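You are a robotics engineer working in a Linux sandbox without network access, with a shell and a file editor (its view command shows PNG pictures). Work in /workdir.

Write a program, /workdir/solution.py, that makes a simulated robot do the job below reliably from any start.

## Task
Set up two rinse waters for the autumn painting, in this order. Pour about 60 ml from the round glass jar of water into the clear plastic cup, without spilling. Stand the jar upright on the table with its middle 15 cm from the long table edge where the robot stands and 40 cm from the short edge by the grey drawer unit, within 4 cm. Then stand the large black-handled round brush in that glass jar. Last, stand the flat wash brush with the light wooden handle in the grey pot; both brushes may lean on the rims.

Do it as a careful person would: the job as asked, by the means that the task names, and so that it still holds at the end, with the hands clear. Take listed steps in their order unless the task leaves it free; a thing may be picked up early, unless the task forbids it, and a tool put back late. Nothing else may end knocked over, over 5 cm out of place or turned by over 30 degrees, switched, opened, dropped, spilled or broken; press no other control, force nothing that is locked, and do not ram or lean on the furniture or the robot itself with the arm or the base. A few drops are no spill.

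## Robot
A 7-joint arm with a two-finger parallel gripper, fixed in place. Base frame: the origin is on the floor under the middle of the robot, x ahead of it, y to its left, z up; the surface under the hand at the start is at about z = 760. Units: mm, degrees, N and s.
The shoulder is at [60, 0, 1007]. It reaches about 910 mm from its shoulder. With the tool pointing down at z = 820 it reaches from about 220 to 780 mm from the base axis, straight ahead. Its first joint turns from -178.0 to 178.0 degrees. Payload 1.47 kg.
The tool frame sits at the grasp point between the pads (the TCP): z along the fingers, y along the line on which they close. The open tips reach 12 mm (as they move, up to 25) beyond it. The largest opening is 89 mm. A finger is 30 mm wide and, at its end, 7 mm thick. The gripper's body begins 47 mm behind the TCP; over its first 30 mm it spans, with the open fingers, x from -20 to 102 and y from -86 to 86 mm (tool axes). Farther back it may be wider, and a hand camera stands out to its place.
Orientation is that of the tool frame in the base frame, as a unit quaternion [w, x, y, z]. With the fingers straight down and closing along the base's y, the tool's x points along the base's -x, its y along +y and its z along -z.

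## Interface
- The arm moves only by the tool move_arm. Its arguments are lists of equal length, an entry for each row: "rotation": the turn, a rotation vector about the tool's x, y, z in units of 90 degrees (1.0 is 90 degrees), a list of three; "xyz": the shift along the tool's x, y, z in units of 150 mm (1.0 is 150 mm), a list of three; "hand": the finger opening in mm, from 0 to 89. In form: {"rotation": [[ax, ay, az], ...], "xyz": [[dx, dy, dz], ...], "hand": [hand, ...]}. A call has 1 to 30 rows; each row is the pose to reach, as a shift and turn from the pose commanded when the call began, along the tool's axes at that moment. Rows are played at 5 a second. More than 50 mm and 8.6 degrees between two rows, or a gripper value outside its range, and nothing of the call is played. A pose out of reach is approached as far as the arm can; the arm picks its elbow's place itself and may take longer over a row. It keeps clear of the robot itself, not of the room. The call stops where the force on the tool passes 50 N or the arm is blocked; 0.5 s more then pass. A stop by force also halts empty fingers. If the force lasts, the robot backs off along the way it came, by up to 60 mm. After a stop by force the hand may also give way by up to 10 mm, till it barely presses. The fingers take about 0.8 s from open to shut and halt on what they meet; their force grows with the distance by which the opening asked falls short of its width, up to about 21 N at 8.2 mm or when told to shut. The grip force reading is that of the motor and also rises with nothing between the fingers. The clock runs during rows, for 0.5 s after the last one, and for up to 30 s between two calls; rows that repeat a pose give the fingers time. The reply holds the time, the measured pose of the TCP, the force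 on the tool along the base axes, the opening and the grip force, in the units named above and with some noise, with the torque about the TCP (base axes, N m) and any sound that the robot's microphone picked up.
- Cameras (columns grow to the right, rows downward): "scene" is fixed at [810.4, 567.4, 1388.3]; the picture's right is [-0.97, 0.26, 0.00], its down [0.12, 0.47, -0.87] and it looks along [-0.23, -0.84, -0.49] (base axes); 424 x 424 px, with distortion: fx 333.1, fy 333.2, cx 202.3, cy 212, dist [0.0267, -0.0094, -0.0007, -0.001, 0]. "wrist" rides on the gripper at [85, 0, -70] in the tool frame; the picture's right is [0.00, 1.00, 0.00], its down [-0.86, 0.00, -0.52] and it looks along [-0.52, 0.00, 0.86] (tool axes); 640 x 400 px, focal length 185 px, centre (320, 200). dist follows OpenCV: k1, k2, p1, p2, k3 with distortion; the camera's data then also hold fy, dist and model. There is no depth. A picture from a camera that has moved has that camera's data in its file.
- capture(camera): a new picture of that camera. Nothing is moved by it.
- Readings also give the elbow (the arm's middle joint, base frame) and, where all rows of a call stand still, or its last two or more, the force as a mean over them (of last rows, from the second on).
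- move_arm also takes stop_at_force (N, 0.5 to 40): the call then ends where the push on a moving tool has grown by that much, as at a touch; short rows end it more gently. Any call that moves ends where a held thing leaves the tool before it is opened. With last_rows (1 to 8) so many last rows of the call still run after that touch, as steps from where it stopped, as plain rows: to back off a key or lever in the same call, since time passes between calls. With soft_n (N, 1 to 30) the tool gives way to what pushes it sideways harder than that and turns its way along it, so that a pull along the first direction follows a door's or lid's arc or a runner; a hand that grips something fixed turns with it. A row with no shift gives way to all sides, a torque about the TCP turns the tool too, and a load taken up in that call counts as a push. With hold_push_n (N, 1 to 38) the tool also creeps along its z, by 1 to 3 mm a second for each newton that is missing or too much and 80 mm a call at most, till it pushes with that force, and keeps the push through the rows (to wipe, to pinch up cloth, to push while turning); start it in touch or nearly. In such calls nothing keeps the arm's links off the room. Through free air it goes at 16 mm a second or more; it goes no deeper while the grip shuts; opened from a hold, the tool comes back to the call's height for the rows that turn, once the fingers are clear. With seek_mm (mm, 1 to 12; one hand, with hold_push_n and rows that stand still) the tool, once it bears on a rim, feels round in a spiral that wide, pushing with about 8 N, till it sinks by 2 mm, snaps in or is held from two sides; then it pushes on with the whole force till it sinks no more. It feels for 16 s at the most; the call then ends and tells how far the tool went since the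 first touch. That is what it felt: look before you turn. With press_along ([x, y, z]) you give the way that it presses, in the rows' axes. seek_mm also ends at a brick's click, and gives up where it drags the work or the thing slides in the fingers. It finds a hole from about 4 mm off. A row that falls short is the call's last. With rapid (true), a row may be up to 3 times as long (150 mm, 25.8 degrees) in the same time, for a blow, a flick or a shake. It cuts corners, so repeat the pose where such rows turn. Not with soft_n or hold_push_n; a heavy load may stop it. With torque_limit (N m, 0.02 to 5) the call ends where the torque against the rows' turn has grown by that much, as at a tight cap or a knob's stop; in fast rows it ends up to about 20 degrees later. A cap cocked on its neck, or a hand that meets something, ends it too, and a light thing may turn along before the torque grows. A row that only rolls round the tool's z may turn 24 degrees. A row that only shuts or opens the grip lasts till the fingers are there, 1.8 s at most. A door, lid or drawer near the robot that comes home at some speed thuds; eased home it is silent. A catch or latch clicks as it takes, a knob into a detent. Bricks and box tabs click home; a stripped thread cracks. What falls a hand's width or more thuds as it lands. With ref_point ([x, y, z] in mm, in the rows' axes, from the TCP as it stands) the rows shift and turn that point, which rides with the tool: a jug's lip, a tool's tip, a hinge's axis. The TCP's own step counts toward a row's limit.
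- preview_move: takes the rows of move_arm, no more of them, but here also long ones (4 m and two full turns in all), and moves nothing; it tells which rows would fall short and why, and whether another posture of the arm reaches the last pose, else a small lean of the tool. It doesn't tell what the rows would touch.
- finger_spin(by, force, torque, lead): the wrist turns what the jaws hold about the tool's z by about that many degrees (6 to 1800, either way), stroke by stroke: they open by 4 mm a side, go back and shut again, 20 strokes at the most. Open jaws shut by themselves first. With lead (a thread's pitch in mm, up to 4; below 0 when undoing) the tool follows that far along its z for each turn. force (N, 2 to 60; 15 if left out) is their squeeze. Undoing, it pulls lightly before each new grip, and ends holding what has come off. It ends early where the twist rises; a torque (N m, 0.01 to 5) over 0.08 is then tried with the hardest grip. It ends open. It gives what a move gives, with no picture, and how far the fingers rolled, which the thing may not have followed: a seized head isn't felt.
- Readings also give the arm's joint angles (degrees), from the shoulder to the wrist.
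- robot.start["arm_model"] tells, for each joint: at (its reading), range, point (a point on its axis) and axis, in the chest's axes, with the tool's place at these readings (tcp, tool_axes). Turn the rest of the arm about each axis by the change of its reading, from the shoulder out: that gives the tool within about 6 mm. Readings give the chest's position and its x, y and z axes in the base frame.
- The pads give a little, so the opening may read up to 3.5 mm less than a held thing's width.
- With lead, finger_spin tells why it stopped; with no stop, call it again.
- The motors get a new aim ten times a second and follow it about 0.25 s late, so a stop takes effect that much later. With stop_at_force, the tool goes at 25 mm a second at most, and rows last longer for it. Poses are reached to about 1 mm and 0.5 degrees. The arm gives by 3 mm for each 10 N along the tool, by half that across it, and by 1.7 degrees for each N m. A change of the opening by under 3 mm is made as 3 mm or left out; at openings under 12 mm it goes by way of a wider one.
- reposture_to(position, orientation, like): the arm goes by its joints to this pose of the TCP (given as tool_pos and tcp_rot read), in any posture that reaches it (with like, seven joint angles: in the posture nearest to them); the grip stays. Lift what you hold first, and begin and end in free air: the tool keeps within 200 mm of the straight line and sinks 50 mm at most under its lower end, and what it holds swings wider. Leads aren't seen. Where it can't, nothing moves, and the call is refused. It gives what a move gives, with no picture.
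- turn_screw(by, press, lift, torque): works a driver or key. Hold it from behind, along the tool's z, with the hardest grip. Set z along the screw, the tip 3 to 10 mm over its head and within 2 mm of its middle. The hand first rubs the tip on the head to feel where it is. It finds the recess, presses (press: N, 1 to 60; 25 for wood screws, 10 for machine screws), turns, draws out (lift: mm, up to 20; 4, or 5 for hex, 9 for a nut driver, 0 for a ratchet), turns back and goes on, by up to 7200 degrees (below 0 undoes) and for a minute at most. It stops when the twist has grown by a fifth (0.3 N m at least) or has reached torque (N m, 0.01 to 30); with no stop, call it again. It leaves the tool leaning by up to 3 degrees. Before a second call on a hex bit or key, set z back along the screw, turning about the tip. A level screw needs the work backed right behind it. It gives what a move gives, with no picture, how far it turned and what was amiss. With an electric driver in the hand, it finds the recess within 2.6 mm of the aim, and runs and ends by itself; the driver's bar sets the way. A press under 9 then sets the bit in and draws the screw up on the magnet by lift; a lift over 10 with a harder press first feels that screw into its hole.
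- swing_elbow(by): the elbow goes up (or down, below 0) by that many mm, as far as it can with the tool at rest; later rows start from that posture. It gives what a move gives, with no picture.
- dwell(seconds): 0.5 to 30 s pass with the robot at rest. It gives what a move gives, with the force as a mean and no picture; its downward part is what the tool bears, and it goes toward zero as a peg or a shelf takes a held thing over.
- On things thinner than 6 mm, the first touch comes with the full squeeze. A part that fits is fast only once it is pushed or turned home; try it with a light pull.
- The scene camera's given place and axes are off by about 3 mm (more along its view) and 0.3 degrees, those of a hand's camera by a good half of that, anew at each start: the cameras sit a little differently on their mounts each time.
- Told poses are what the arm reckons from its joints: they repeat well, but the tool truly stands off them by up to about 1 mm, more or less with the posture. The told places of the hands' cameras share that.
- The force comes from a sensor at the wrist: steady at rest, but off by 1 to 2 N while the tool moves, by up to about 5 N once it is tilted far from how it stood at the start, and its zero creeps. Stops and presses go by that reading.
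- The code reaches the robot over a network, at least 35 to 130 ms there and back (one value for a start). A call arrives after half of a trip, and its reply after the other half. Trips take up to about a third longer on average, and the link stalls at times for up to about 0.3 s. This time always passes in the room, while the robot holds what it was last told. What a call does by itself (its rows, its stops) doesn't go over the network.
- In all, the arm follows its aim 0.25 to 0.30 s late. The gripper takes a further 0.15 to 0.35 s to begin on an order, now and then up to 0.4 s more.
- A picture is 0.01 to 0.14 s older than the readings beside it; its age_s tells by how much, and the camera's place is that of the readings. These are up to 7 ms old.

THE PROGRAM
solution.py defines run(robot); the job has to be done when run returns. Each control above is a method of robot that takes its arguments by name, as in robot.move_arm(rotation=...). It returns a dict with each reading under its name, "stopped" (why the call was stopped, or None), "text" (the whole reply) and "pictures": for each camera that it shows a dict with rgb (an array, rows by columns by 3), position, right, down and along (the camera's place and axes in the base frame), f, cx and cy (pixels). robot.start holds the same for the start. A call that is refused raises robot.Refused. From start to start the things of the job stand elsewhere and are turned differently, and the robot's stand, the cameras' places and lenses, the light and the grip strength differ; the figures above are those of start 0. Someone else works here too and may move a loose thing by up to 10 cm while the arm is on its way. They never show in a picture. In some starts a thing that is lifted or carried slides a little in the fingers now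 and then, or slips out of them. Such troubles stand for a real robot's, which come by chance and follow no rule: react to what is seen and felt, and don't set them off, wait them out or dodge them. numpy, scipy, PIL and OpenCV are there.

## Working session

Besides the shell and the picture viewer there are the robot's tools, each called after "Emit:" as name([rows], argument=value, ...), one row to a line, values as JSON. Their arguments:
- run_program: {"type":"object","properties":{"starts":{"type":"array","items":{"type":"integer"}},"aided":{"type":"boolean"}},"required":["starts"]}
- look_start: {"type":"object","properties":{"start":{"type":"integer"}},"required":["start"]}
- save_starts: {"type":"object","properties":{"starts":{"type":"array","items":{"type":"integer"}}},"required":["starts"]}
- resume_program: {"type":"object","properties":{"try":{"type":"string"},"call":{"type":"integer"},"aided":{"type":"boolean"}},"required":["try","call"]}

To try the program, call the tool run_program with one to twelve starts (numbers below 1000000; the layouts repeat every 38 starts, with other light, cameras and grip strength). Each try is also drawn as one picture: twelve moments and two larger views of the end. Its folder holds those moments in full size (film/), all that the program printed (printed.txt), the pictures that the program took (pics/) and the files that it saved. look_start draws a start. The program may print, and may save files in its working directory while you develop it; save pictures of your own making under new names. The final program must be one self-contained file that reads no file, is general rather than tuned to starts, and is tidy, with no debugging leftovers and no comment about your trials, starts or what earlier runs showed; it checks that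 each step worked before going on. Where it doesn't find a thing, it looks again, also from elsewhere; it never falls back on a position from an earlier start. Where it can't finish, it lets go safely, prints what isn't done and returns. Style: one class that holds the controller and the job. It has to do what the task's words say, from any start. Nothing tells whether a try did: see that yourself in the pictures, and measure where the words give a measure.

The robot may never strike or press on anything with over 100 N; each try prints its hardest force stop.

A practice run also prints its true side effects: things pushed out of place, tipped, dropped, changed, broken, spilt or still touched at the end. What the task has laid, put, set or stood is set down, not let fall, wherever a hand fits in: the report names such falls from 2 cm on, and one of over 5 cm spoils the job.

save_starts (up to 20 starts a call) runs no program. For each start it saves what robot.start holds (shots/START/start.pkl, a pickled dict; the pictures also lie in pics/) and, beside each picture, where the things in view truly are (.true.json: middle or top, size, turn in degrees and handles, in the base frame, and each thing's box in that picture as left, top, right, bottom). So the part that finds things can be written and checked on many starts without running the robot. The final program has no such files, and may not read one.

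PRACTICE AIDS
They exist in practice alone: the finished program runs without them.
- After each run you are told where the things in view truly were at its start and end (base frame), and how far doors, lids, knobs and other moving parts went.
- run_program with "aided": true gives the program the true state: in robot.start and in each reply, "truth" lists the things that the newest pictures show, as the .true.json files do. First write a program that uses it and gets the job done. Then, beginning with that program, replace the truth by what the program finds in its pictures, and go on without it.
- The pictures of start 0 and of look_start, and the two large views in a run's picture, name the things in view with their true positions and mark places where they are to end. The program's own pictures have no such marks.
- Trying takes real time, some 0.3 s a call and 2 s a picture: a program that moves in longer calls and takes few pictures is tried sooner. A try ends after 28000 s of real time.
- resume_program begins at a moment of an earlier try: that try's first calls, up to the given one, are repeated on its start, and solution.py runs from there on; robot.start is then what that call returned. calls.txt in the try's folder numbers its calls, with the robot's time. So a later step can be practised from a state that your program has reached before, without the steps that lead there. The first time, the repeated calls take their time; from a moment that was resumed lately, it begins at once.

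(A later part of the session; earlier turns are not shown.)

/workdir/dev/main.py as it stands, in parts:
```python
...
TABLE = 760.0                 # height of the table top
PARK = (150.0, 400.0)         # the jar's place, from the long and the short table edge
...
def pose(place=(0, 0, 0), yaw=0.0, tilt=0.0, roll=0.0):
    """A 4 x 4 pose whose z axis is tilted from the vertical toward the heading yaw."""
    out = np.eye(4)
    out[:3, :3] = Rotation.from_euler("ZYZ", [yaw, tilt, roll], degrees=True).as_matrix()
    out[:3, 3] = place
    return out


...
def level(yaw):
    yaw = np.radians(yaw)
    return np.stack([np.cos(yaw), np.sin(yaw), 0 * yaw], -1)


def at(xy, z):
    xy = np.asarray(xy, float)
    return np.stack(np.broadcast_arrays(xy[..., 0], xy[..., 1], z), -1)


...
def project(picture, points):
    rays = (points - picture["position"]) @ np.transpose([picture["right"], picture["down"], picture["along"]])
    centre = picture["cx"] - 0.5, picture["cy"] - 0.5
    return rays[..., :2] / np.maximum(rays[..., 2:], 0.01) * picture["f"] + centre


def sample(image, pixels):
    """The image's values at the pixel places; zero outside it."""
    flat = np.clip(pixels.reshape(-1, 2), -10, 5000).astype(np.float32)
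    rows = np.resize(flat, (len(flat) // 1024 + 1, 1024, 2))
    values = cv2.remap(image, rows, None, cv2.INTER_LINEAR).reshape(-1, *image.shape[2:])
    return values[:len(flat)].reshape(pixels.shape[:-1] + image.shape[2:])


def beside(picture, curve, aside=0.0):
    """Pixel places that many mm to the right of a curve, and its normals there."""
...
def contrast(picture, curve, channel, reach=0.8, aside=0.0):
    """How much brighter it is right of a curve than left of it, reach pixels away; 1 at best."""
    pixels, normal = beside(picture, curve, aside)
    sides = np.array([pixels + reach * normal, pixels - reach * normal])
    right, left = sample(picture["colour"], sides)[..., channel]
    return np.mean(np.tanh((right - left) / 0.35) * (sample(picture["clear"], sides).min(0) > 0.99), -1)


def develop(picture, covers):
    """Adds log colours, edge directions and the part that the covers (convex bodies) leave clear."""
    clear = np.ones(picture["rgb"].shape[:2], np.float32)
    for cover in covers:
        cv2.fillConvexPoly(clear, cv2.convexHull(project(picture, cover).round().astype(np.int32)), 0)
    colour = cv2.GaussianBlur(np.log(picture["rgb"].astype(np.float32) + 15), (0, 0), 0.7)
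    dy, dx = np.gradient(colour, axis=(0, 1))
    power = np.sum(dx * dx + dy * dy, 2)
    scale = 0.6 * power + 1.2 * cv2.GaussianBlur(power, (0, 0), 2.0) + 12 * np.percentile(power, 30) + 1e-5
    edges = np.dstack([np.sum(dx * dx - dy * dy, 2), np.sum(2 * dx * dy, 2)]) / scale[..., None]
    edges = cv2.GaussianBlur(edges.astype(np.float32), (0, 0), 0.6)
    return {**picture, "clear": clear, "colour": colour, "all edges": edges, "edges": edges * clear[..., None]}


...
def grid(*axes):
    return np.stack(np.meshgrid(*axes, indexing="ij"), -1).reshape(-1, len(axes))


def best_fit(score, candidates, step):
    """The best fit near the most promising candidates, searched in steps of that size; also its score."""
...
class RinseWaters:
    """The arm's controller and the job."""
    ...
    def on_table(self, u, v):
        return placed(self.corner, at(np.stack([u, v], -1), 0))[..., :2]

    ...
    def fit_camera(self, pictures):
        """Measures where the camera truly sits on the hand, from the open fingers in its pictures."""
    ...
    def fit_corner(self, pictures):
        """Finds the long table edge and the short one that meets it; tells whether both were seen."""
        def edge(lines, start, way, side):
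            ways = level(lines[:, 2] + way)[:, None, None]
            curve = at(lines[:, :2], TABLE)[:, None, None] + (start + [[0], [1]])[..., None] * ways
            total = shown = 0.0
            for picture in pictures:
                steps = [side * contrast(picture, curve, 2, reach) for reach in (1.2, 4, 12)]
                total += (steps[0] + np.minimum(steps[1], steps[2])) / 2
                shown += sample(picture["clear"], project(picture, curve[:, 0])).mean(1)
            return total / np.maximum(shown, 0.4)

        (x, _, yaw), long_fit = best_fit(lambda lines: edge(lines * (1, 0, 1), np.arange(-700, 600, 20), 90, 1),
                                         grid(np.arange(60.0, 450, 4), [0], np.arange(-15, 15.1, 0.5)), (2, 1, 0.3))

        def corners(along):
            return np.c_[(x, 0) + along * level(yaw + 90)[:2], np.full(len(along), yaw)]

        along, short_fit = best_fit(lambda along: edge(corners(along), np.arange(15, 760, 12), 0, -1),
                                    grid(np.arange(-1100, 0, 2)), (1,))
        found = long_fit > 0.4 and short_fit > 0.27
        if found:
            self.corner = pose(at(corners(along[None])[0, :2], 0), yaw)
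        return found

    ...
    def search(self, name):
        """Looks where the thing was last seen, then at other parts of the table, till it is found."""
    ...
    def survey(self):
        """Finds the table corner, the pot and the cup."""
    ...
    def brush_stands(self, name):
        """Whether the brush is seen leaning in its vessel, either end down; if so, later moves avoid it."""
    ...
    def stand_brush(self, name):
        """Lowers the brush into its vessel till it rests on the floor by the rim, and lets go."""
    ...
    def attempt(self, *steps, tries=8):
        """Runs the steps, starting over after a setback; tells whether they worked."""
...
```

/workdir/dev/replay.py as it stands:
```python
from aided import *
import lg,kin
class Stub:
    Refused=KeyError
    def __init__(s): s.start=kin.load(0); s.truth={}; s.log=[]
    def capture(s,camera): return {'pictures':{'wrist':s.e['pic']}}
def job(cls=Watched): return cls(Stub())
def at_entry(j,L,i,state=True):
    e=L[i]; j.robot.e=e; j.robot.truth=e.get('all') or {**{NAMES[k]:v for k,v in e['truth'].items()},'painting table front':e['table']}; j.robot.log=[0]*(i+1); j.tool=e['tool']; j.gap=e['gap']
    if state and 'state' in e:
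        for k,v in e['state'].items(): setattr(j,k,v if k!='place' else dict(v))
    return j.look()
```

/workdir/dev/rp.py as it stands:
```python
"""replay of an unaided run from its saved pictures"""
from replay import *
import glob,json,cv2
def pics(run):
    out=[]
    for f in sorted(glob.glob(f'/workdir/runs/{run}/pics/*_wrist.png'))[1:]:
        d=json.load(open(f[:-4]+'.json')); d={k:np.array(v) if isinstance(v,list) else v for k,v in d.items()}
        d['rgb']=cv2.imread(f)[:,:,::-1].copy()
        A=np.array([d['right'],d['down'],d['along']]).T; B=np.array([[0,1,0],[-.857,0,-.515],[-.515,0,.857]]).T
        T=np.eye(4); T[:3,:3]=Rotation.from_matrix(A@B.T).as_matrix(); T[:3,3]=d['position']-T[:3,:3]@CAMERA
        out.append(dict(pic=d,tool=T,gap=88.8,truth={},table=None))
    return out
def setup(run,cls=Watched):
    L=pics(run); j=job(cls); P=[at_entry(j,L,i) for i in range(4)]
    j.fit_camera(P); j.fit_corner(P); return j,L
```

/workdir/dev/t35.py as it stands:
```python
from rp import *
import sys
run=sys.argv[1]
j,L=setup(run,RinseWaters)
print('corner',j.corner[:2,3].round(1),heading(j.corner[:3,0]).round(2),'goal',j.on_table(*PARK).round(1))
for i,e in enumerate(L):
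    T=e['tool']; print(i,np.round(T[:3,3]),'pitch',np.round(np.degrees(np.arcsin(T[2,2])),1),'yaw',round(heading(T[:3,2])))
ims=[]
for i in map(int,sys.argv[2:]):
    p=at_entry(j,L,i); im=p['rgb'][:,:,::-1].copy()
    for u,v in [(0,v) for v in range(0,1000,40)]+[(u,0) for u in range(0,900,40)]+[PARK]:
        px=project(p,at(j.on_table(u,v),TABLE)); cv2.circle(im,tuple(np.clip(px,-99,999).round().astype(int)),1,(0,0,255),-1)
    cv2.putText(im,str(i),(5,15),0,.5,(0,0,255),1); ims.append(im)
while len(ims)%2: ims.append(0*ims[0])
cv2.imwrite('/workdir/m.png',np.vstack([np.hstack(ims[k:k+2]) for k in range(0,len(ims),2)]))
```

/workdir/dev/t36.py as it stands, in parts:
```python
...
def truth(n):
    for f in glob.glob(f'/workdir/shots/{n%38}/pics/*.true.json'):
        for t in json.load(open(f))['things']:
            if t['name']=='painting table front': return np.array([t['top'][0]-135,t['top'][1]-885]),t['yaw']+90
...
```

Emit:
resume_program(try="041_start882691", call=109)

```text
start 882691: the program ran to its end; ended at 301 s after 37 calls; force stops 0; side effects: none; picture: runs/043_start882691/film.png
truly, at the start (base frame, mm): glass water jar middle [785.0, -19.0, 808.0], turned 37.0 degrees; clear plastic cup middle [337.0, 218.0, 808.0], turned 9.0 degrees; painting table front top [325.0, 380.0, 760.0], turned -90.0 degrees; large round brush middle [517.0, 225.0, 766.0], turned 82.0 degrees; flat wash brush middle [532.0, -499.0, 766.0], turned -179.0 degrees; grey brush pot middle [289.0, -404.0, 820.0], turned -101.0 degrees; rigger brush middle [490.0, -350.0, 763.0], turned 88.0 degrees; fine round brush middle [535.0, -350.0, 763.0], turned 93.0 degrees; water spray bottle trigger middle [710.0, -401.0, 940.0], turned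 to -0.0 degrees (shut 0.0, open 20.0)
truly, at the end (base frame, mm): glass water jar middle [342.0, -110.0, 808.0], turned 174.0 degrees; clear plastic cup middle [337.0, 218.0, 808.0], turned 9.0 degrees; painting table front top [325.0, 380.0, 760.0], turned -90.0 degrees; large round brush middle [320.0, -132.0, 865.0], turned 46.0 degrees; flat wash brush middle [532.0, -499.0, 766.0], turned -179.0 degrees; grey brush pot middle [289.0, -404.0, 820.0], turned -101.0 degrees; colour swatch panel middle [520.0, -140.0, 762.0], turned -93.0 degrees
truly, parts that move: water spray bottle trigger turns from 0 (shut) to 20 (open) degrees: -0 at the start, -0 to -0 on the way, -0 at the end; easel frame turns from 33 (shut) to 60 (open) degrees: 33.2 at the start, 33.2 to 33.2 on the way, 33.2 at the end; easel prop turns from 0 (shut) to -30 (open) degrees: 0.2 at the start, 0.2 to 0.2 on the way, 0.2 at the end
feel [508.7 152.5 796.4] 17.2
feel [506.9 151.9 786.9] 17.2
feel [507.3 151.9 786.7] 14.3
feel [ 310.4 -138.1  929.9] 9.9
True
```

```bash
cd /workdir; sed '/^def run(robot):/,$d' dev/main.py > solution.py; cat >> solution.py <<'EOF'
def run(robot):
    j = RinseWaters(robot)
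    feel = j.feel
    def told(*a):
        r = feel(*a); print("feel", np.round(j.tool[:3, 3], 1), np.round(j.tool[:3, 2], 2), j.gap); return r
    j.feel = told
    j.survey()
    j.place["jar"] = j.on_table(*PARK)
    print(j.brush_stands("round brush"))
    print(j.attempt(lambda: j.stand_brush("flat brush")))
EOF
```

```text
(no output)
```

Emit:
resume_program(try="038_start622136", call=109)

```text
start 622136: the program ran to its end; ended at 280 s after 36 calls; force stops 0; side effects: none; picture: runs/044_start622136/film.png
truly, at the start (base frame, mm): glass water jar middle [943.0, 16.0, 808.0], turned 151.0 degrees; clear plastic cup middle [377.0, -277.0, 808.0], turned -123.0 degrees; painting table front top [325.0, 80.0, 760.0], turned -90.0 degrees; large round brush middle [517.0, -75.0, 766.0], turned 82.0 degrees; flat wash brush middle [580.0, -650.0, 766.0], turned 86.0 degrees; grey brush pot middle [328.0, -712.0, 820.0], turned 7.0 degrees; autumn painting middle [648.0, 197.0, 898.0], turned -90.0 degrees; easel frame middle [654.0, 184.0, 887.0], turned to 33.2 degrees (shut 33.0, open 60.0); grey drawing board middle [678.0, 251.0, 908.0], turned -90.0 degrees
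truly, at the end (base frame, mm): glass water jar middle [341.0, -409.0, 808.0], turned 143.0 degrees; clear plastic cup middle [377.0, -277.0, 808.0], turned -123.0 degrees; painting table front top [325.0, 80.0, 760.0], turned -90.0 degrees; large round brush middle [314.0, -425.0, 866.0], turned 31.0 degrees; flat wash brush middle [348.0, -707.0, 854.0], turned -1.0 degrees; grey brush pot middle [328.0, -712.0, 820.0], turned 7.0 degrees; rigger brush middle [490.0, -650.0, 763.0], turned 88.0 degrees; fine round brush middle [535.0, -650.0, 763.0], turned 93.0 degrees
truly, parts that move: easel frame turns from 33 (shut) to 60 (open) degrees: 33.2 at the start, 33.2 to 33.2 on the way, 33.2 at the end; easel top clamp slides from 0 (shut) to 85 (open) mm: -0 at the start, -0 to -0 on the way, -0 at the end; easel prop turns from 0 (shut) to -30 (open) degrees: 0.2 at the start, 0.2 to 0.2 on the way, 0.2 at the end; water spray bottle trigger turns from 0 (shut) to 20 (open) degrees: -0 at the start, -0 to -0 on the way, -0 at the end; dial turns from 0 (shut) to 355 (open) degrees: 0 at the start, 0 to 0 on the way, 0 at the end
True
feel [ 609.5 -551.   789.5] [ 0.23 -0.11 -0.97] 21.3
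feel [ 609.4 -550.9  788.5] [ 0.23 -0.11 -0.97] 14.3
feel [ 365.3 -701.6  919.2] [ 0.76 -0.24 -0.6 ] 9.6
True
```

```bash
cd /workdir; cp dev/main.py solution.py
```

```text
(no output)
```

```bash
cd /workdir; cmp dev/main.py solution.py && echo same; python3 - <<'EOF'
import random,os,re
used={int(re.search(r'start(\d+)',d).group(1)) for d in os.listdir('runs')}
random.seed(45); L=list(range(38)); random.shuffle(L)
S=[38*random.randrange(3000,26000)+k for k in L]
assert not used&set(S)
for i in range(0,38,12): print(S[i:i+12])
EOF
```

```text
same
[557988, 512475, 230760, 626250, 225871, 140437, 523065, 508728, 595588, 984603, 774779, 936728]
[782507, 901030, 887161, 914970, 430634, 852576, 939858, 188547, 727504, 579273, 375080, 551481]
[308216, 893921, 135017, 424908, 736531, 890190, 641972, 479809, 375383, 630121, 593576, 587207]
[292626, 841641]
```

Emit:
run_program(starts=[557988,512475,230760,626250,225871,140437,523065,508728,595588,984603,774779,936728])

```text
start 557988: the program ran to its end; ended at 232 s after 112 calls; force stops 0; side effects: none; picture: runs/045_start557988/film.png
truly, at the start (base frame, mm): glass water jar middle [935.0, 84.0, 808.0], turned 120.0 degrees; clear plastic cup middle [235.0, 218.0, 808.0], turned -24.0 degrees; painting table front top [325.0, 580.0, 760.0], turned -90.0 degrees; large round brush middle [517.0, 425.0, 766.0], turned 82.0 degrees; flat wash brush middle [577.0, -139.0, 766.0], turned -86.0 degrees; grey brush pot middle [408.0, -142.0, 820.0], turned -90.0 degrees; water spray bottle trigger middle [710.0, -201.0, 940.0], turned to -0.0 degrees (shut 0.0, open 20.0); rigger brush middle [490.0, -150.0, 763.0], turned 88.0 degrees; fine round brush middle [535.0, -150.0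, 763.0], turned 93.0 degrees; water spray bottle middle [720.0, -230.0, 872.0], turned -70.0 degrees; sponge middle [700.0, -80.0, 776.0]
truly, at the end (base frame, mm): glass water jar middle [338.0, 91.0, 808.0], turned -141.0 degrees; clear plastic cup middle [235.0, 218.0, 808.0], turned -24.0 degrees; painting table front top [325.0, 580.0, 760.0], turned -90.0 degrees; large round brush middle [337.0, 60.0, 865.0], turned 90.0 degrees; flat wash brush middle [397.0, -159.0, 854.0], turned -119.0 degrees; grey brush pot middle [408.0, -142.0, 820.0], turned -90.0 degrees; colour swatch panel middle [520.0, 60.0, 762.0], turned -93.0 degrees
truly, parts that move: water spray bottle trigger turns from 0 (shut) to 20 (open) degrees: -0 at the start, -0 to -0 on the way, -0 at the end; easel frame turns from 33 (shut) to 60 (open) degrees: 33.2 at the start, 33.2 to 33.2 on the way, 33.2 at the end; easel top clamp slides from 0 (shut) to 85 (open) mm: -0 at the start, -0 to -0 on the way, -0 at the end; easel prop turns from 0 (shut) to -30 (open) degrees: 0.2 at the start, 0.2 to 0.2 on the way, 0.2 at the end; dial turns from 0 (shut) to 355 (open) degrees: 0 at the start, 0 to 0 on the way, 0 at the end
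Done, with about 62 ml in the cup.

start 512475: the program ran to its end; ended at 233 s after 108 calls; force stops 0; side effects: none; picture: runs/045_start512475/film.png
truly, at the start (base frame, mm): glass water jar middle [777.0, 65.0, 808.0], turned -116.0 degrees; clear plastic cup middle [330.0, 197.0, 808.0], turned -44.0 degrees; painting table front top [375.0, 430.0, 760.0], turned -90.0 degrees; large round brush middle [567.0, 275.0, 766.0], turned 82.0 degrees; flat wash brush middle [631.0, -363.0, 766.0], turned -87.0 degrees; grey brush pot middle [458.0, -196.0, 820.0], turned -84.0 degrees; colour swatch panel middle [570.0, -90.0, 762.0], turned -93.0 degrees; rigger brush middle [540.0, -300.0, 763.0], turned 88.0 degrees; fine round brush middle [585.0, -300.0, 763.0], turned 93.0 degrees
truly, at the end (base frame, mm): glass water jar middle [390.0, -59.0, 808.0], turned -58.0 degrees; clear plastic cup middle [330.0, 197.0, 808.0], turned -44.0 degrees; painting table front top [375.0, 430.0, 760.0], turned -90.0 degrees; large round brush middle [380.0, -89.0, 865.0], turned 73.0 degrees; flat wash brush middle [443.0, -219.0, 860.0], turned 61.0 degrees; grey brush pot middle [458.0, -196.0, 820.0], turned -84.0 degrees; colour swatch panel middle [570.0, -90.0, 762.0], turned -93.0 degrees
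truly, parts that move: water spray bottle trigger turns from 0 (shut) to 20 (open) degrees: -0 at the start, -0 to -0 on the way, -0 at the end; dial turns from 0 (shut) to 355 (open) degrees: 0 at the start, 0 to 0 on the way, 0 at the end; easel frame turns from 33 (shut) to 60 (open) degrees: 33.2 at the start, 33.2 to 33.2 on the way, 33.2 at the end; easel top clamp slides from 0 (shut) to 85 (open) mm: -0 at the start, -0 to -0 on the way, -0 at the end
Done, with about 61 ml in the cup.

start 230760: the program ran to its end; ended at 226 s after 108 calls; force stops 0; side effects: none; picture: runs/045_start230760/film.png
truly, at the start (base frame, mm): glass water jar middle [709.0, -230.0, 808.0], turned 55.0 degrees; clear plastic cup middle [382.0, -65.0, 808.0], turned 13.0 degrees; painting table front top [325.0, 180.0, 760.0], turned -90.0 degrees; large round brush middle [517.0, 25.0, 766.0], turned 82.0 degrees; flat wash brush middle [580.0, -550.0, 766.0], turned 86.0 degrees; grey brush pot middle [343.0, -570.0, 820.0], turned -148.0 degrees; colour swatch panel middle [520.0, -340.0, 762.0], turned -93.0 degrees
truly, at the end (base frame, mm): glass water jar middle [340.0, -308.0, 808.0], turned 70.0 degrees; clear plastic cup middle [382.0, -65.0, 808.0], turned 13.0 degrees; painting table front top [325.0, 180.0, 760.0], turned -90.0 degrees; large round brush middle [309.0, -316.0, 865.0], turned 14.0 degrees; flat wash brush middle [363.0, -570.0, 854.0], turned 2.0 degrees; grey brush pot middle [343.0, -570.0, 820.0], turned -148.0 degrees; colour swatch panel middle [520.0, -340.0, 762.0], turned -93.0 degrees
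truly, parts that move: water spray bottle trigger turns from 0 (shut) to 20 (open) degrees: -0 at the start, -0 to -0 on the way, -0 at the end; easel frame turns from 33 (shut) to 60 (open) degrees: 33.2 at the start, 33.2 to 33.2 on the way, 33.2 at the end; dial turns from 0 (shut) to 355 (open) degrees: 0 at the start, 0 to 0 on the way, 0 at the end
Done, with about 62 ml in the cup.

start 626250: the program ran to its end; ended at 226 s after 109 calls; force stops 0; side effects: none; picture: runs/045_start626250/film.png
truly, at the start (base frame, mm): glass water jar middle [958.0, -8.0, 808.0], turned -129.0 degrees; clear plastic cup middle [318.0, 10.0, 808.0], turned 72.0 degrees; painting table front top [325.0, 180.0, 760.0], turned -90.0 degrees; large round brush middle [517.0, 25.0, 766.0], turned 82.0 degrees; flat wash brush middle [580.0, -550.0, 766.0], turned 86.0 degrees; grey brush pot middle [366.0, -608.0, 820.0], turned 11.0 degrees; colour swatch panel middle [520.0, -340.0, 762.0], turned -93.0 degrees
truly, at the end (base frame, mm): glass water jar middle [341.0, -309.0, 808.0], turned -78.0 degrees; clear plastic cup middle [318.0, 10.0, 808.0], turned 72.0 degrees; painting table front top [325.0, 180.0, 760.0], turned -90.0 degrees; large round brush middle [313.0, -324.0, 865.0], turned 30.0 degrees; flat wash brush middle [386.0, -609.0, 854.0], turned 0.0 degrees; grey brush pot middle [366.0, -608.0, 820.0], turned 11.0 degrees; colour swatch panel middle [520.0, -340.0, 762.0], turned -93.0 degrees
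truly, parts that move: easel top clamp slides from 0 (shut) to 85 (open) mm: -0 at the start, -0 to -0 on the way, -0 at the end; easel frame turns from 33 (shut) to 60 (open) degrees: 33.2 at the start, 33.2 to 33.2 on the way, 33.2 at the end; easel prop turns from 0 (shut) to -30 (open) degrees: 0.2 at the start, 0.2 to 0.2 on the way, 0.2 at the end; water spray bottle trigger turns from 0 (shut) to 20 (open) degrees: -0 at the start, -0 to -0 on the way, -0 at the end; dial turns from 0 (shut) to 355 (open) degrees: 0 at the start, 0 to 0 on the way, 0 at the end
Done, with about 63 ml in the cup.

start 225871: the program ran to its end; ended at 219 s after 106 calls; force stops 0; side effects: none; picture: runs/045_start225871/film.png
truly, at the start (base frame, mm): glass water jar middle [906.0, 33.0, 808.0], turned 96.0 degrees; clear plastic cup middle [341.0, 81.0, 808.0], turned 61.0 degrees; painting table front top [325.0, 130.0, 760.0], turned -90.0 degrees; large round brush middle [517.0, -25.0, 766.0], turned 82.0 degrees; flat wash brush middle [580.0, -600.0, 766.0], turned 86.0 degrees; grey brush pot middle [340.0, -512.0, 820.0], turned 115.0 degrees
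truly, at the end (base frame, mm): glass water jar middle [338.0, -358.0, 808.0], turned 83.0 degrees; clear plastic cup middle [341.0, 81.0, 808.0], turned 61.0 degrees; painting table front top [325.0, 130.0, 760.0], turned -90.0 degrees; large round brush middle [316.0, -380.0, 866.0], turned 44.0 degrees; flat wash brush middle [357.0, -502.0, 854.0], turned 32.0 degrees; grey brush pot middle [340.0, -512.0, 820.0], turned 114.0 degrees; colour swatch panel middle [520.0, -390.0, 762.0], turned -93.0 degrees
truly, parts that move: easel top clamp slides from 0 (shut) to 85 (open) mm: -0 at the start, -0 to -0 on the way, -0 at the end; easel frame turns from 33 (shut) to 60 (open) degrees: 33.2 at the start, 33.2 to 33.2 on the way, 33.2 at the end; easel prop turns from 0 (shut) to -30 (open) degrees: 0.2 at the start, 0.2 to 0.2 on the way, 0.2 at the end; water spray bottle trigger turns from 0 (shut) to 20 (open) degrees: -0 at the start, -0 to -0 on the way, -0 at the end; dial turns from 0 (shut) to 355 (open) degrees: 0 at the start, 0 to 0 on the way, 0 at the end
Done, with about 59 ml in the cup.

start 140437: the program ran to its end; ended at 223 s after 108 calls; force stops 0; side effects: none; picture: runs/045_start140437/film.png
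truly, at the start (base frame, mm): glass water jar middle [785.0, -19.0, 808.0], turned 37.0 degrees; clear plastic cup middle [337.0, 218.0, 808.0], turned 9.0 degrees; painting table front top [325.0, 380.0, 760.0], turned -90.0 degrees; large round brush middle [517.0, 225.0, 766.0], turned 82.0 degrees; flat wash brush middle [532.0, -499.0, 766.0], turned -179.0 degrees; grey brush pot middle [289.0, -404.0, 820.0], turned -101.0 degrees; autumn painting middle [648.0, 497.0, 898.0], turned -90.0 degrees
truly, at the end (base frame, mm): glass water jar middle [340.0, -95.0, 808.0], turned -63.0 degrees; clear plastic cup middle [337.0, 218.0, 808.0], turned 9.0 degrees; painting table front top [325.0, 380.0, 760.0], turned -90.0 degrees; large round brush middle [326.0, -123.0, 865.0], turned 63.0 degrees; flat wash brush middle [275.0, -419.0, 854.0], turned -135.0 degrees; grey brush pot middle [289.0, -404.0, 820.0], turned -101.0 degrees; colour swatch panel middle [520.0, -140.0, 762.0], turned -93.0 degrees
truly, parts that move: easel frame turns from 33 (shut) to 60 (open) degrees: 33.2 at the start, 33.2 to 33.2 on the way, 33.2 at the end; easel top clamp slides from 0 (shut) to 85 (open) mm: -0 at the start, -0 to -0 on the way, -0 at the end; easel prop turns from 0 (shut) to -30 (open) degrees: 0.2 at the start, 0.2 to 0.2 on the way, 0.2 at the end; water spray bottle trigger turns from 0 (shut) to 20 (open) degrees: -0 at the start, -0 to -0 on the way, -0 at the end; top studio unit drawer slides from 0 (shut) to 475 (open) mm: 0 at the start, 0 to 0 on the way, 0 at the end
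Done, with about 61 ml in the cup.

start 523065: the program ran to its end; ended at 260 s after 129 calls; force stops 0; side effects: none; picture: runs/045_start523065/film.png
truly, at the start (base frame, mm): glass water jar middle [771.0, -171.0, 808.0], turned 94.0 degrees; clear plastic cup middle [379.0, -113.0, 808.0], turned -173.0 degrees; painting table front top [325.0, 230.0, 760.0], turned -90.0 degrees; large round brush middle [517.0, 75.0, 766.0], turned 82.0 degrees; flat wash brush middle [580.0, -500.0, 766.0], turned 86.0 degrees; grey brush pot middle [373.0, -571.0, 820.0], turned 161.0 degrees
truly, at the end (base frame, mm): glass water jar middle [348.0, -250.0, 808.0], turned 134.0 degrees; clear plastic cup middle [379.0, -113.0, 808.0], turned -173.0 degrees; painting table front top [325.0, 230.0, 760.0], turned -90.0 degrees; large round brush middle [326.0, -272.0, 866.0], turned 46.0 degrees; flat wash brush middle [393.0, -573.0, 854.0], turned 1.0 degrees; grey brush pot middle [373.0, -571.0, 820.0], turned 161.0 degrees; colour swatch panel middle [520.0, -290.0, 762.0], turned -93.0 degrees
truly, parts that move: water spray bottle trigger turns from 0 (shut) to 20 (open) degrees: -0 at the start, -0 to -0 on the way, -0 at the end; easel frame turns from 33 (shut) to 60 (open) degrees: 33.2 at the start, 33.2 to 33.2 on the way, 33.2 at the end; easel top clamp slides from 0 (shut) to 85 (open) mm: -0 at the start, -0 to -0 on the way, -0 at the end; easel prop turns from 0 (shut) to -30 (open) degrees: 0.2 at the start, 0.2 to 0.2 on the way, 0.2 at the end; dial turns from 0 (shut) to 355 (open) degrees: 0 at the start, 0 to 0 on the way, 0 at the end
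Setback: the jar left the fingers
Done, with about 60 ml in the cup.

start 508728: the program ran to its end; ended at 256 s after 120 calls; force stops 0; side effects: none; picture: runs/045_start508728/film.png
truly, at the start (base frame, mm): glass water jar middle [887.0, -157.0, 808.0], turned 130.0 degrees; clear plastic cup middle [341.0, 143.0, 808.0], turned 109.0 degrees; painting table front top [325.0, 230.0, 760.0], turned -90.0 degrees; large round brush middle [517.0, 75.0, 766.0], turned 82.0 degrees; flat wash brush middle [581.0, -538.0, 766.0], turned -81.0 degrees; grey brush pot middle [342.0, -580.0, 820.0], turned -105.0 degrees
truly, at the end (base frame, mm): glass water jar middle [342.0, -260.0, 808.0], turned -144.0 degrees; clear plastic cup middle [341.0, 143.0, 808.0], turned 109.0 degrees; painting table front top [325.0, 230.0, 760.0], turned -90.0 degrees; large round brush middle [319.0, -282.0, 866.0], turned 46.0 degrees; flat wash brush middle [370.0, -582.0, 860.0], turned -180.0 degrees; grey brush pot middle [342.0, -580.0, 820.0], turned -105.0 degrees; colour swatch panel middle [520.0, -290.0, 762.0], turned -93.0 degrees
truly, parts that move: water spray bottle trigger turns from 0 (shut) to 20 (open) degrees: -0 at the start, -0 to -0 on the way, -0 at the end; easel top clamp slides from 0 (shut) to 85 (open) mm: -0 at the start, -0 to -0 on the way, -0 at the end; easel frame turns from 33 (shut) to 60 (open) degrees: 33.2 at the start, 33.2 to 33.2 on the way, 33.2 at the end; dial turns from 0 (shut) to 355 (open) degrees: 0 at the start, 0 to 0 on the way, 0 at the end
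Setback: the flat brush is not where it was
Done, with about 61 ml in the cup.

start 595588: the program ran to its end; ended at 270 s after 132 calls; force stops 0; side effects: none; picture: runs/045_start595588/film.png
truly, at the start (base frame, mm): glass water jar middle [929.0, -89.0, 808.0], turned 60.0 degrees; clear plastic cup middle [366.0, 65.0, 808.0], turned 59.0 degrees; painting table front top [325.0, 180.0, 760.0], turned -90.0 degrees; large round brush middle [517.0, 25.0, 766.0], turned 82.0 degrees; flat wash brush middle [566.0, -575.0, 766.0], turned 89.0 degrees; grey brush pot middle [338.0, -551.0, 820.0], turned -77.0 degrees; colour swatch panel middle [520.0, -340.0, 762.0], turned -93.0 degrees
truly, at the end (base frame, mm): glass water jar middle [341.0, -311.0, 808.0], turned 125.0 degrees; clear plastic cup middle [366.0, 65.0, 808.0], turned 59.0 degrees; painting table front top [325.0, 180.0, 760.0], turned -90.0 degrees; large round brush middle [357.0, -284.0, 866.0], turned -121.0 degrees; flat wash brush middle [358.0, -551.0, 854.0], turned -1.0 degrees; grey brush pot middle [338.0, -551.0, 820.0], turned -77.0 degrees; colour swatch panel middle [520.0, -340.0, 762.0], turned -93.0 degrees
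truly, parts that move: easel top clamp slides from 0 (shut) to 85 (open) mm: -0 at the start, -0 to -0 on the way, -0 at the end; easel frame turns from 33 (shut) to 60 (open) degrees: 33.2 at the start, 33.2 to 33.2 on the way, 33.2 at the end; easel prop turns from 0 (shut) to -30 (open) degrees: 0.2 at the start, 0.2 to 0.2 on the way, 0.2 at the end; water spray bottle trigger turns from 0 (shut) to 20 (open) degrees: -0 at the start, -0 to -0 on the way, -0 at the end; dial turns from 0 (shut) to 355 (open) degrees: 0 at the start, 0 to 0 on the way, 0 at the end
Setback: the round brush left the fingers
Done, with about 62 ml in the cup.

start 984603: the program ran to its end; ended at 236 s after 109 calls; force stops 0; side effects: none; picture: runs/045_start984603/film.png
truly, at the start (base frame, mm): glass water jar middle [943.0, 20.0, 808.0], turned -38.0 degrees; clear plastic cup middle [248.0, -101.0, 808.0], turned -18.0 degrees; painting table front top [325.0, 180.0, 760.0], turned -90.0 degrees; large round brush middle [517.0, 25.0, 766.0], turned 82.0 degrees; flat wash brush middle [603.0, -462.0, 766.0], turned 92.0 degrees; grey brush pot middle [316.0, -486.0, 820.0], turned -174.0 degrees
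truly, at the end (base frame, mm): glass water jar middle [341.0, -310.0, 808.0], turned -144.0 degrees; clear plastic cup middle [248.0, -101.0, 808.0], turned -18.0 degrees; painting table front top [325.0, 180.0, 760.0], turned -90.0 degrees; large round brush middle [315.0, -328.0, 865.0], turned 33.0 degrees; flat wash brush middle [302.0, -501.0, 854.0], turned -135.0 degrees; grey brush pot middle [316.0, -486.0, 820.0], turned -174.0 degrees; colour swatch panel middle [520.0, -340.0, 762.0], turned -93.0 degrees
truly, parts that move: easel top clamp slides from 0 (shut) to 85 (open) mm: -0 at the start, -0 to -0 on the way, -0 at the end; easel frame turns from 33 (shut) to 60 (open) degrees: 33.2 at the start, 33.2 to 33.2 on the way, 33.2 at the end; easel prop turns from 0 (shut) to -30 (open) degrees: 0.2 at the start, 0.2 to 0.2 on the way, 0.2 at the end; water spray bottle trigger turns from 0 (shut) to 20 (open) degrees: -0 at the start, -0 to -0 on the way, -0 at the end; dial turns from 0 (shut) to 355 (open) degrees: 0 at the start, 0 to 0 on the way, 0 at the end
Done, with about 59 ml in the cup.

start 774779: the program ran to its end; ended at 228 s after 110 calls; force stops 0; side effects: none; picture: runs/045_start774779/film.png
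truly, at the start (base frame, mm): glass water jar middle [948.0, 25.0, 808.0], turned 177.0 degrees; clear plastic cup middle [409.0, 218.0, 808.0], turned 119.0 degrees; painting table front top [325.0, 380.0, 760.0], turned -90.0 degrees; large round brush middle [517.0, 225.0, 766.0], turned 82.0 degrees; flat wash brush middle [609.0, -371.0, 766.0], turned 93.0 degrees; grey brush pot middle [350.0, -268.0, 820.0], turned 27.0 degrees; water spray bottle trigger middle [709.0, -401.0, 940.0], turned to -0.0 degrees (shut 0.0, open 20.0); rigger brush middle [490.0, -350.0, 763.0], turned 88.0 degrees
truly, at the end (base frame, mm): glass water jar middle [340.0, -109.0, 808.0], turned 46.0 degrees; clear plastic cup middle [409.0, 218.0, 808.0], turned 119.0 degrees; painting table front top [325.0, 380.0, 760.0], turned -90.0 degrees; large round brush middle [325.0, -137.0, 866.0], turned 61.0 degrees; flat wash brush middle [332.0, -277.0, 854.0], turned -151.0 degrees; grey brush pot middle [350.0, -268.0, 820.0], turned 27.0 degrees; colour swatch panel middle [520.0, -140.0, 762.0], turned -93.0 degrees
truly, parts that move: water spray bottle trigger turns from 0 (shut) to 20 (open) degrees: -0 at the start, -0 to -0 on the way, -0 at the end; easel top clamp slides from 0 (shut) to 85 (open) mm: -0 at the start, -0 to -0 on the way, -0 at the end; easel frame turns from 33 (shut) to 60 (open) degrees: 33.2 at the start, 33.2 to 33.2 on the way, 33.2 at the end; dial turns from 0 (shut) to 355 (open) degrees: 0 at the start, 0 to 0 on the way, 0 at the end
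Done, with about 56 ml in the cup.

start 936728: the program ran to its end; ended at 260 s after 126 calls; force stops 0; side effects: none; picture: runs/045_start936728/film.png
truly, at the start (base frame, mm): glass water jar middle [946.0, 29.0, 808.0], turned 159.0 degrees; clear plastic cup middle [330.0, 44.0, 808.0], turned 61.0 degrees; painting table front top [325.0, 380.0, 760.0], turned -90.0 degrees; large round brush middle [517.0, 225.0, 766.0], turned 82.0 degrees; flat wash brush middle [580.0, -350.0, 766.0], turned 86.0 degrees; grey brush pot middle [267.0, -281.0, 820.0], turned -16.0 degrees; rigger brush middle [490.0, -350.0, 763.0], turned 88.0 degrees; colour swatch panel middle [520.0, -140.0, 762.0], turned -93.0 degrees; water spray bottle trigger middle [709.0, -401.0, 940.0], turned to -0.0 degrees (shut 0.0, open 20.0); fine round brush middle [535.0, -350.0, 763.0], turned 93.0 degrees
truly, at the end (base frame, mm): glass water jar middle [337.0, -109.0, 808.0], turned -77.0 degrees; clear plastic cup middle [330.0, 44.0, 808.0], turned 61.0 degrees; painting table front top [325.0, 380.0, 760.0], turned -90.0 degrees; large round brush middle [316.0, -133.0, 865.0], turned 45.0 degrees; flat wash brush middle [250.0, -292.0, 854.0], turned -150.0 degrees; grey brush pot middle [267.0, -281.0, 820.0], turned -16.0 degrees; colour swatch panel middle [520.0, -140.0, 762.0], turned -93.0 degrees
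truly, parts that move: water spray bottle trigger turns from 0 (shut) to 20 (open) degrees: -0 at the start, -0 to -0 on the way, -0 at the end; easel frame turns from 33 (shut) to 60 (open) degrees: 33.2 at the start, 33.2 to 33.2 on the way, 33.2 at the end; easel top clamp slides from 0 (shut) to 85 (open) mm: -0 at the start, -0 to -0 on the way, -0 at the end; dial turns from 0 (shut) to 355 (open) degrees: 0 at the start, 0 to 0 on the way, 0 at the end
Setback: the round brush is not in the fingers
Done, with about 61 ml in the cup.
```

```bash
cd /workdir/dev; for r in 140437 523065; do python3 t35.py 045_start$r 0 | awk 'NR==1 || /pitch -(2[0-9]|1[0-9])\./ {printf "%s | ", $0} END{print ""}' | sed 's/  */ /g' | fold -w 230; done; python3 t35.py 045_start936728 0 | sed 's/  */ /g' | sed -n '17,28p' | tr '\n' '|'
```

```text
corner [ 185.5 -495.2] -0.48 goal [338.9 -96.5] | 5 [681. 18. 911.] pitch -28.0 yaw -19 | 6 [731. -1. 871.] pitch -28.0 yaw -20 | 7 [780. -19. 839.] pitch -28.2 yaw -19 | 8 [780. -18. 818.] pitch -28.2 yaw -20 | 9 [299. 258. 949.]
 pitch -28.3 yaw -45 | 14 [341. -91. 955.] pitch -28.5 yaw -120 | 15 [372. -39. 987.] pitch -28.6 yaw -120 | 20 [ 320. -128. 1047.] pitch -17.6 yaw -120 | 21 [ 316. -135. 938.] pitch -27.3 yaw -120 | 27 [ 252. -441. 1059.] pitch -
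28.1 yaw -135 | 
corner [ 187.1 -658.2] 0.03 goal [ 336.9 -258.1] | 5 [ 662. -194. 912.] pitch -27.9 yaw 13 | 6 [ 715. -181. 871.] pitch -28.0 yaw 12 | 7 [ 764. -170. 839.] pitch -28.5 yaw 13 | 8 [ 765. -170. 818.] pitch -27.9 yaw 13 | 10 [ 657. -
178. 911.] pitch -28.2 yaw 4 | 11 [ 712. -171. 871.] pitch -28.3 yaw 5 | 12 [ 766. -169. 840.] pitch -28.3 yaw 5 | 13 [ 766. -169. 818.] pitch -28.2 yaw 5 | 14 [ 350. -161. 951.] pitch -28.1 yaw 60 | 15 [ 350. -161. 951.] pitch -2
8.1 yaw 60 | 20 [ 328. -266. 961.] pitch -27.5 yaw 45 | 21 [ 329. -266. 961.] pitch -27.5 yaw 45 | 22 [ 290. -304. 997.] pitch -28.4 yaw 45 | 27 [ 321. -275. 1051.] pitch -23.3 yaw -135 | 34 [ 422. -573. 1060.] pitch -27.7 yaw 0 |
 
15 [ 384. -158. 986.] pitch -28.1 yaw 135|16 [ 388. 237. 1027.] pitch -67.0 yaw -25|17 [499. 171. 912.] pitch -83.0 yaw -10|18 [504. 173. 817.] pitch -83.1 yaw -9|19 [ 403. 221. 1028.] pitch -67.4 yaw 0|20 [461. 129. 910.] pitch -89.6 yaw -120|21 [461. 127. 815.] pitch -89.9 yaw 80|22 [ 405. -146. 1029.] pitch -62.2 yaw -135|23 [ 311. -135. 1047.] pitch -17.6 yaw -135|24 [ 306. -141. 937.] pitch -27.6 yaw -135|25 [ 252. -151. 1106.] pitch -72.0 yaw 26|26 [ 407. -340. 1028.] pitch -67.5 yaw -1|
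```

```bash
cd /workdir/dev; python3 t35.py 045_start140437 0 1 2 3 | head -5
```

```text
corner [ 185.5 -495.2] -0.48 goal [338.9 -96.5]
0 [ 426.  237. 1191.] pitch -89.8 yaw 6
1 [ 399. -150. 1150.] pitch -65.1 yaw -25
2 [ 240. -304. 1076.] pitch -66.8 yaw 1
3 [ 236.  196. 1077.] pitch -67.0 yaw -25
```

View /workdir/m.png

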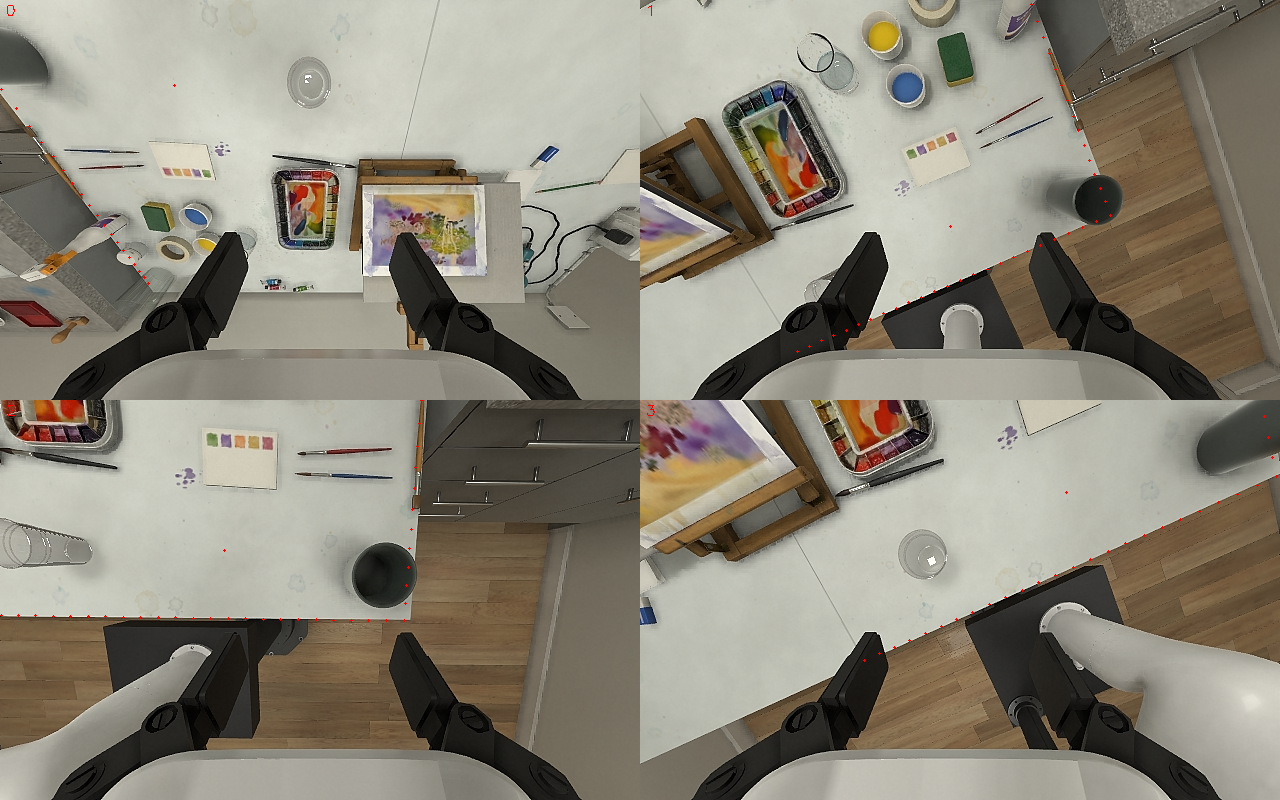

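```bash
cd /workdir/dev; cat > t46.py <<'EOF'
from rp import *
import sys,re,pickle
class New(RinseWaters):
    def fit_corner(self, pictures):
        def edge(lines, start, way, side):
            ways = level(lines[:, 2] + way)[:, None, None]
            curve = at(lines[:, :2], TABLE)[:, None, None] + (start + [[0], [1]])[..., None] * ways
            total = shown = 0.0
            for picture in pictures:
                total += (side * contrast(picture, curve, 2, 1.2) + brink(picture, curve, side)) / 2
                shown += sample(picture["clear"], project(picture, curve[:, 0])).mean(1)
            return total / np.maximum(shown, 0.4)
        (x, _, yaw), long_fit = best_fit(lambda lines: edge(lines * (1, 0, 1), np.arange(-700, 600, 20), 90, 1),
                                         grid(np.arange(60.0, 450, 4), [0], np.arange(-15, 15.1, 0.5)), (2, 1, 0.3))
        def corners(along):
            return np.c_[(x, 0) + along * level(yaw + 90)[:2], np.full(len(along), yaw)]
        along, short_fit = best_fit(lambda along: edge(corners(along), np.arange(15, 760, 12), 0, -1),
                                    grid(np.arange(-1100, 0, 2)), (1,))
        A=grid(np.arange(-1100, 0, 2)); v=edge(corners(A), np.arange(15, 760, 12), 0, -1)
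        self.fits=long_fit,short_fit,v[np.abs(A[:,0]-along[0])>9].max()
        self.corner = pose(at(corners(along[None])[0, :2], 0), yaw)
def brink(picture, curve, side):
    pixels, normal = beside(picture, curve)
    spots = pixels + side * np.array([[2, 5, 12], [-2, -5, -12]])[..., None, None, None] * normal
    inside, outside = sample(picture["colour"], spots)[..., 2].max(1)
    return np.mean(np.tanh((inside - outside) / 0.35) * (sample(picture["clear"], spots).min((0, 1)) > 0.99), -1)
runs=sorted(r for r in os.listdir('/workdir/runs') if re.match(r'0(3[3-8]|41|45)_',r))
for run in runs[int(sys.argv[1])::2]:
    k=int(run.split('start')[1])%38; T=kin.truth(k)['painting table front']['top']; goal=np.array(T[:2])+(15,-490)
    try: L=pics(run); j=job(RinseWaters); P=[at_entry(j,L,i) for i in range(4)]
    except Exception as e: continue
    n=job(New); n.fit_corner(P[:2]); first=n.on_table(*PARK)-goal; f1=n.fits
    j.fit_camera(P); j.fit_corner(P); n.fit_corner(P)
    print(run,k,'old %.1f %.1f'%tuple(j.on_table(*PARK)-goal) if j.corner is not None else 'old nan nan','new %.1f %.1f'%tuple(n.on_table(*PARK)-goal),'fits %.2f %.2f %.2f'%n.fits,'first %.1f %.1f'%tuple(first),'%.2f %.2f %.2f'%f1,flush=True)
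EOF
export OMP_NUM_THREADS=1; (python3 t46.py 0 > /tmp/ca.txt 2>&1 &); timeout 570 python3 t46.py 1 > /tmp/cb.txt 2>&1; sleep 3; wc -l /tmp/ca.txt /tmp/cb.txt; cat /tmp/ca.txt /tmp/cb.txt | awk 'function a(x){return x<0?-x:x} a($4)>3.5||a($5)>3.5||a($7)>3.5||a($8)>3.5||a($14)>8||a($15)>8'
```

```text
  37 /tmp/ca.txt
  37 /tmp/cb.txt
  74 total
033_start714220 10 old 1.3 3.8 new 1.3 3.2 fits 0.93 0.71 0.36 first 1.6 5.0 0.92 0.74 0.38
038_start730711 9 old -3.4 5.3 new -3.5 4.8 fits 0.90 0.49 0.48 first -2.6 -4.3 0.88 0.54 0.37
041_start782780 18 old -0.2 0.7 new -0.2 0.7 fits 0.67 0.86 0.42 first -28.1 4.9 0.49 0.82 0.42
041_start810218 20 old 0.8 -2.8 new 0.8 -2.8 fits 0.66 0.80 0.40 first -4.0 -8.8 0.50 0.76 0.40
045_start140437 27 old -1.1 13.5 new -0.4 -0.3 fits 0.75 0.51 0.28 first -0.8 -1.9 0.51 0.47 0.35
033_start618261 1 old -1.7 5.1 new -1.5 4.7 fits 0.85 0.61 0.45 first -0.6 -8.6 0.80 0.52 0.49
041_start796499 19 old 0.3 -1.3 new 0.8 -1.5 fits 0.76 0.78 0.41 first -9.6 -5.3 0.56 0.49 0.40
```

```bash
cd /workdir/dev; sed -i -e "s/along\[0\])>9\]/along[0])>50]/" -e "s/r'0(3\[3-8\]|41|45)_'/r'0(2[0-9]|3[0-8]|41|45)_'/" t46.py; export OMP_NUM_THREADS=1; (python3 t46.py 0 > /tmp/ca.txt 2>&1 &); timeout 575 python3 t46.py 1 > /tmp/cb.txt 2>&1; wc -l /tmp/ca.txt /tmp/cb.txt; cat /tmp/ca.txt /tmp/cb.txt | awk 'function a(x){return x<0?-x:x} a($4)>4||a($5)>4||a($7)>4||a($8)>4||a($14)>12||a($15)>12'; cat /tmp/ca.txt /tmp/cb.txt | python3 -c "
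import sys,numpy as np
R=np.array([[float(x) for i,x in enumerate(l.split()) if i in (3,4,6,7,9,10,11,15,16,17)] for l in sys.stdin if l[0]=='0'])
print(np.nanstd(R[:,:4],0).round(2)); print(np.percentile(R[:,4:],[0,5,50,95,100],axis=0).round(2))"
```

```text
   86 /tmp/ca.txt
   87 /tmp/cb.txt
  173 total
022_start331464 28 old -4.2 -0.1 new -4.2 -0.2 fits 0.72 0.80 0.24 first -4.4 4.6 0.56 0.85 0.29
031_start338531 27 old -0.8 1.1 new -0.9 0.9 fits 0.69 0.46 0.15 first -30.9 1.1 0.50 0.44 0.23
032_start522288 16 old -4.6 2.1 new -4.9 2.1 fits 0.72 0.67 0.22 first -4.3 4.7 0.77 0.71 0.29
038_start730711 9 old -3.4 5.3 new -3.5 4.8 fits 0.90 0.49 0.23 first -2.6 -4.3 0.88 0.54 0.29
041_start782780 18 old -0.2 0.7 new -0.2 0.7 fits 0.67 0.86 0.24 first -28.1 4.9 0.49 0.82 0.24
045_start140437 27 old -1.1 13.5 new -0.4 -0.3 fits 0.75 0.51 0.14 first -0.8 -1.9 0.51 0.47 0.18
033_start618261 1 old -1.7 5.1 new -1.5 4.7 fits 0.85 0.61 0.18 first -0.6 -8.6 0.80 0.52 0.26
[1.33 1.79 1.33 1.41]
[[0.65 0.46 0.1  0.49 0.39 0.15]
 [0.7  0.55 0.13 0.59 0.5  0.16]
 [0.83 0.73 0.19 0.8  0.71 0.23]
 [0.94 0.87 0.25 0.94 0.9  0.31]
 [0.95 0.94 0.33 0.95 0.96 0.39]]
```

```bash
cd /workdir/dev; cp main.py main_045.py; python3 - <<'EOF'
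s=open('main.py').read()
def rep(a,b,n=1):
    global s
    assert s.count(a)==n,(a,s.count(a))
    s=s.replace(a,b)
rep('''def develop(picture, covers):
''','''def brink(picture, curve, side):
    """How much the white of the table ends at a curve, even where thin things lie along it; 1 at best."""
    pixels, normal = beside(picture, curve)
    spots = pixels + side * np.array([[2, 5, 12], [-2, -5, -12]])[..., None, None, None] * normal
    inside, outside = sample(picture["colour"], spots)[..., 2].max(1)
    return np.mean(np.tanh((inside - outside) / 0.35) * (sample(picture["clear"], spots).min((0, 1)) > 0.99), -1)


def develop(picture, covers):
''')
rep('''                steps = [side * contrast(picture, curve, 2, reach) for reach in (1.2, 4, 12)]
                total += (steps[0] + np.minimum(steps[1], steps[2])) / 2
''','''                total += (side * contrast(picture, curve, 2, 1.2) + brink(picture, curve, side)) / 2
''')
rep('short_fit > 0.27','short_fit > 0.38')
open('main.py','w').write(s)
EOF
python3 t35.py 045_start140437 0 | head -1; cd ..; cp dev/main.py solution.py; awk 'length>120' solution.py | wc -l; python3 -m pyflakes solution.py 2>&1 | head
```

```text
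corner [ 190.  -510.4] 0.06 goal [ 339.6 -110.3]
0
python3.13: No module named pyflakes
```

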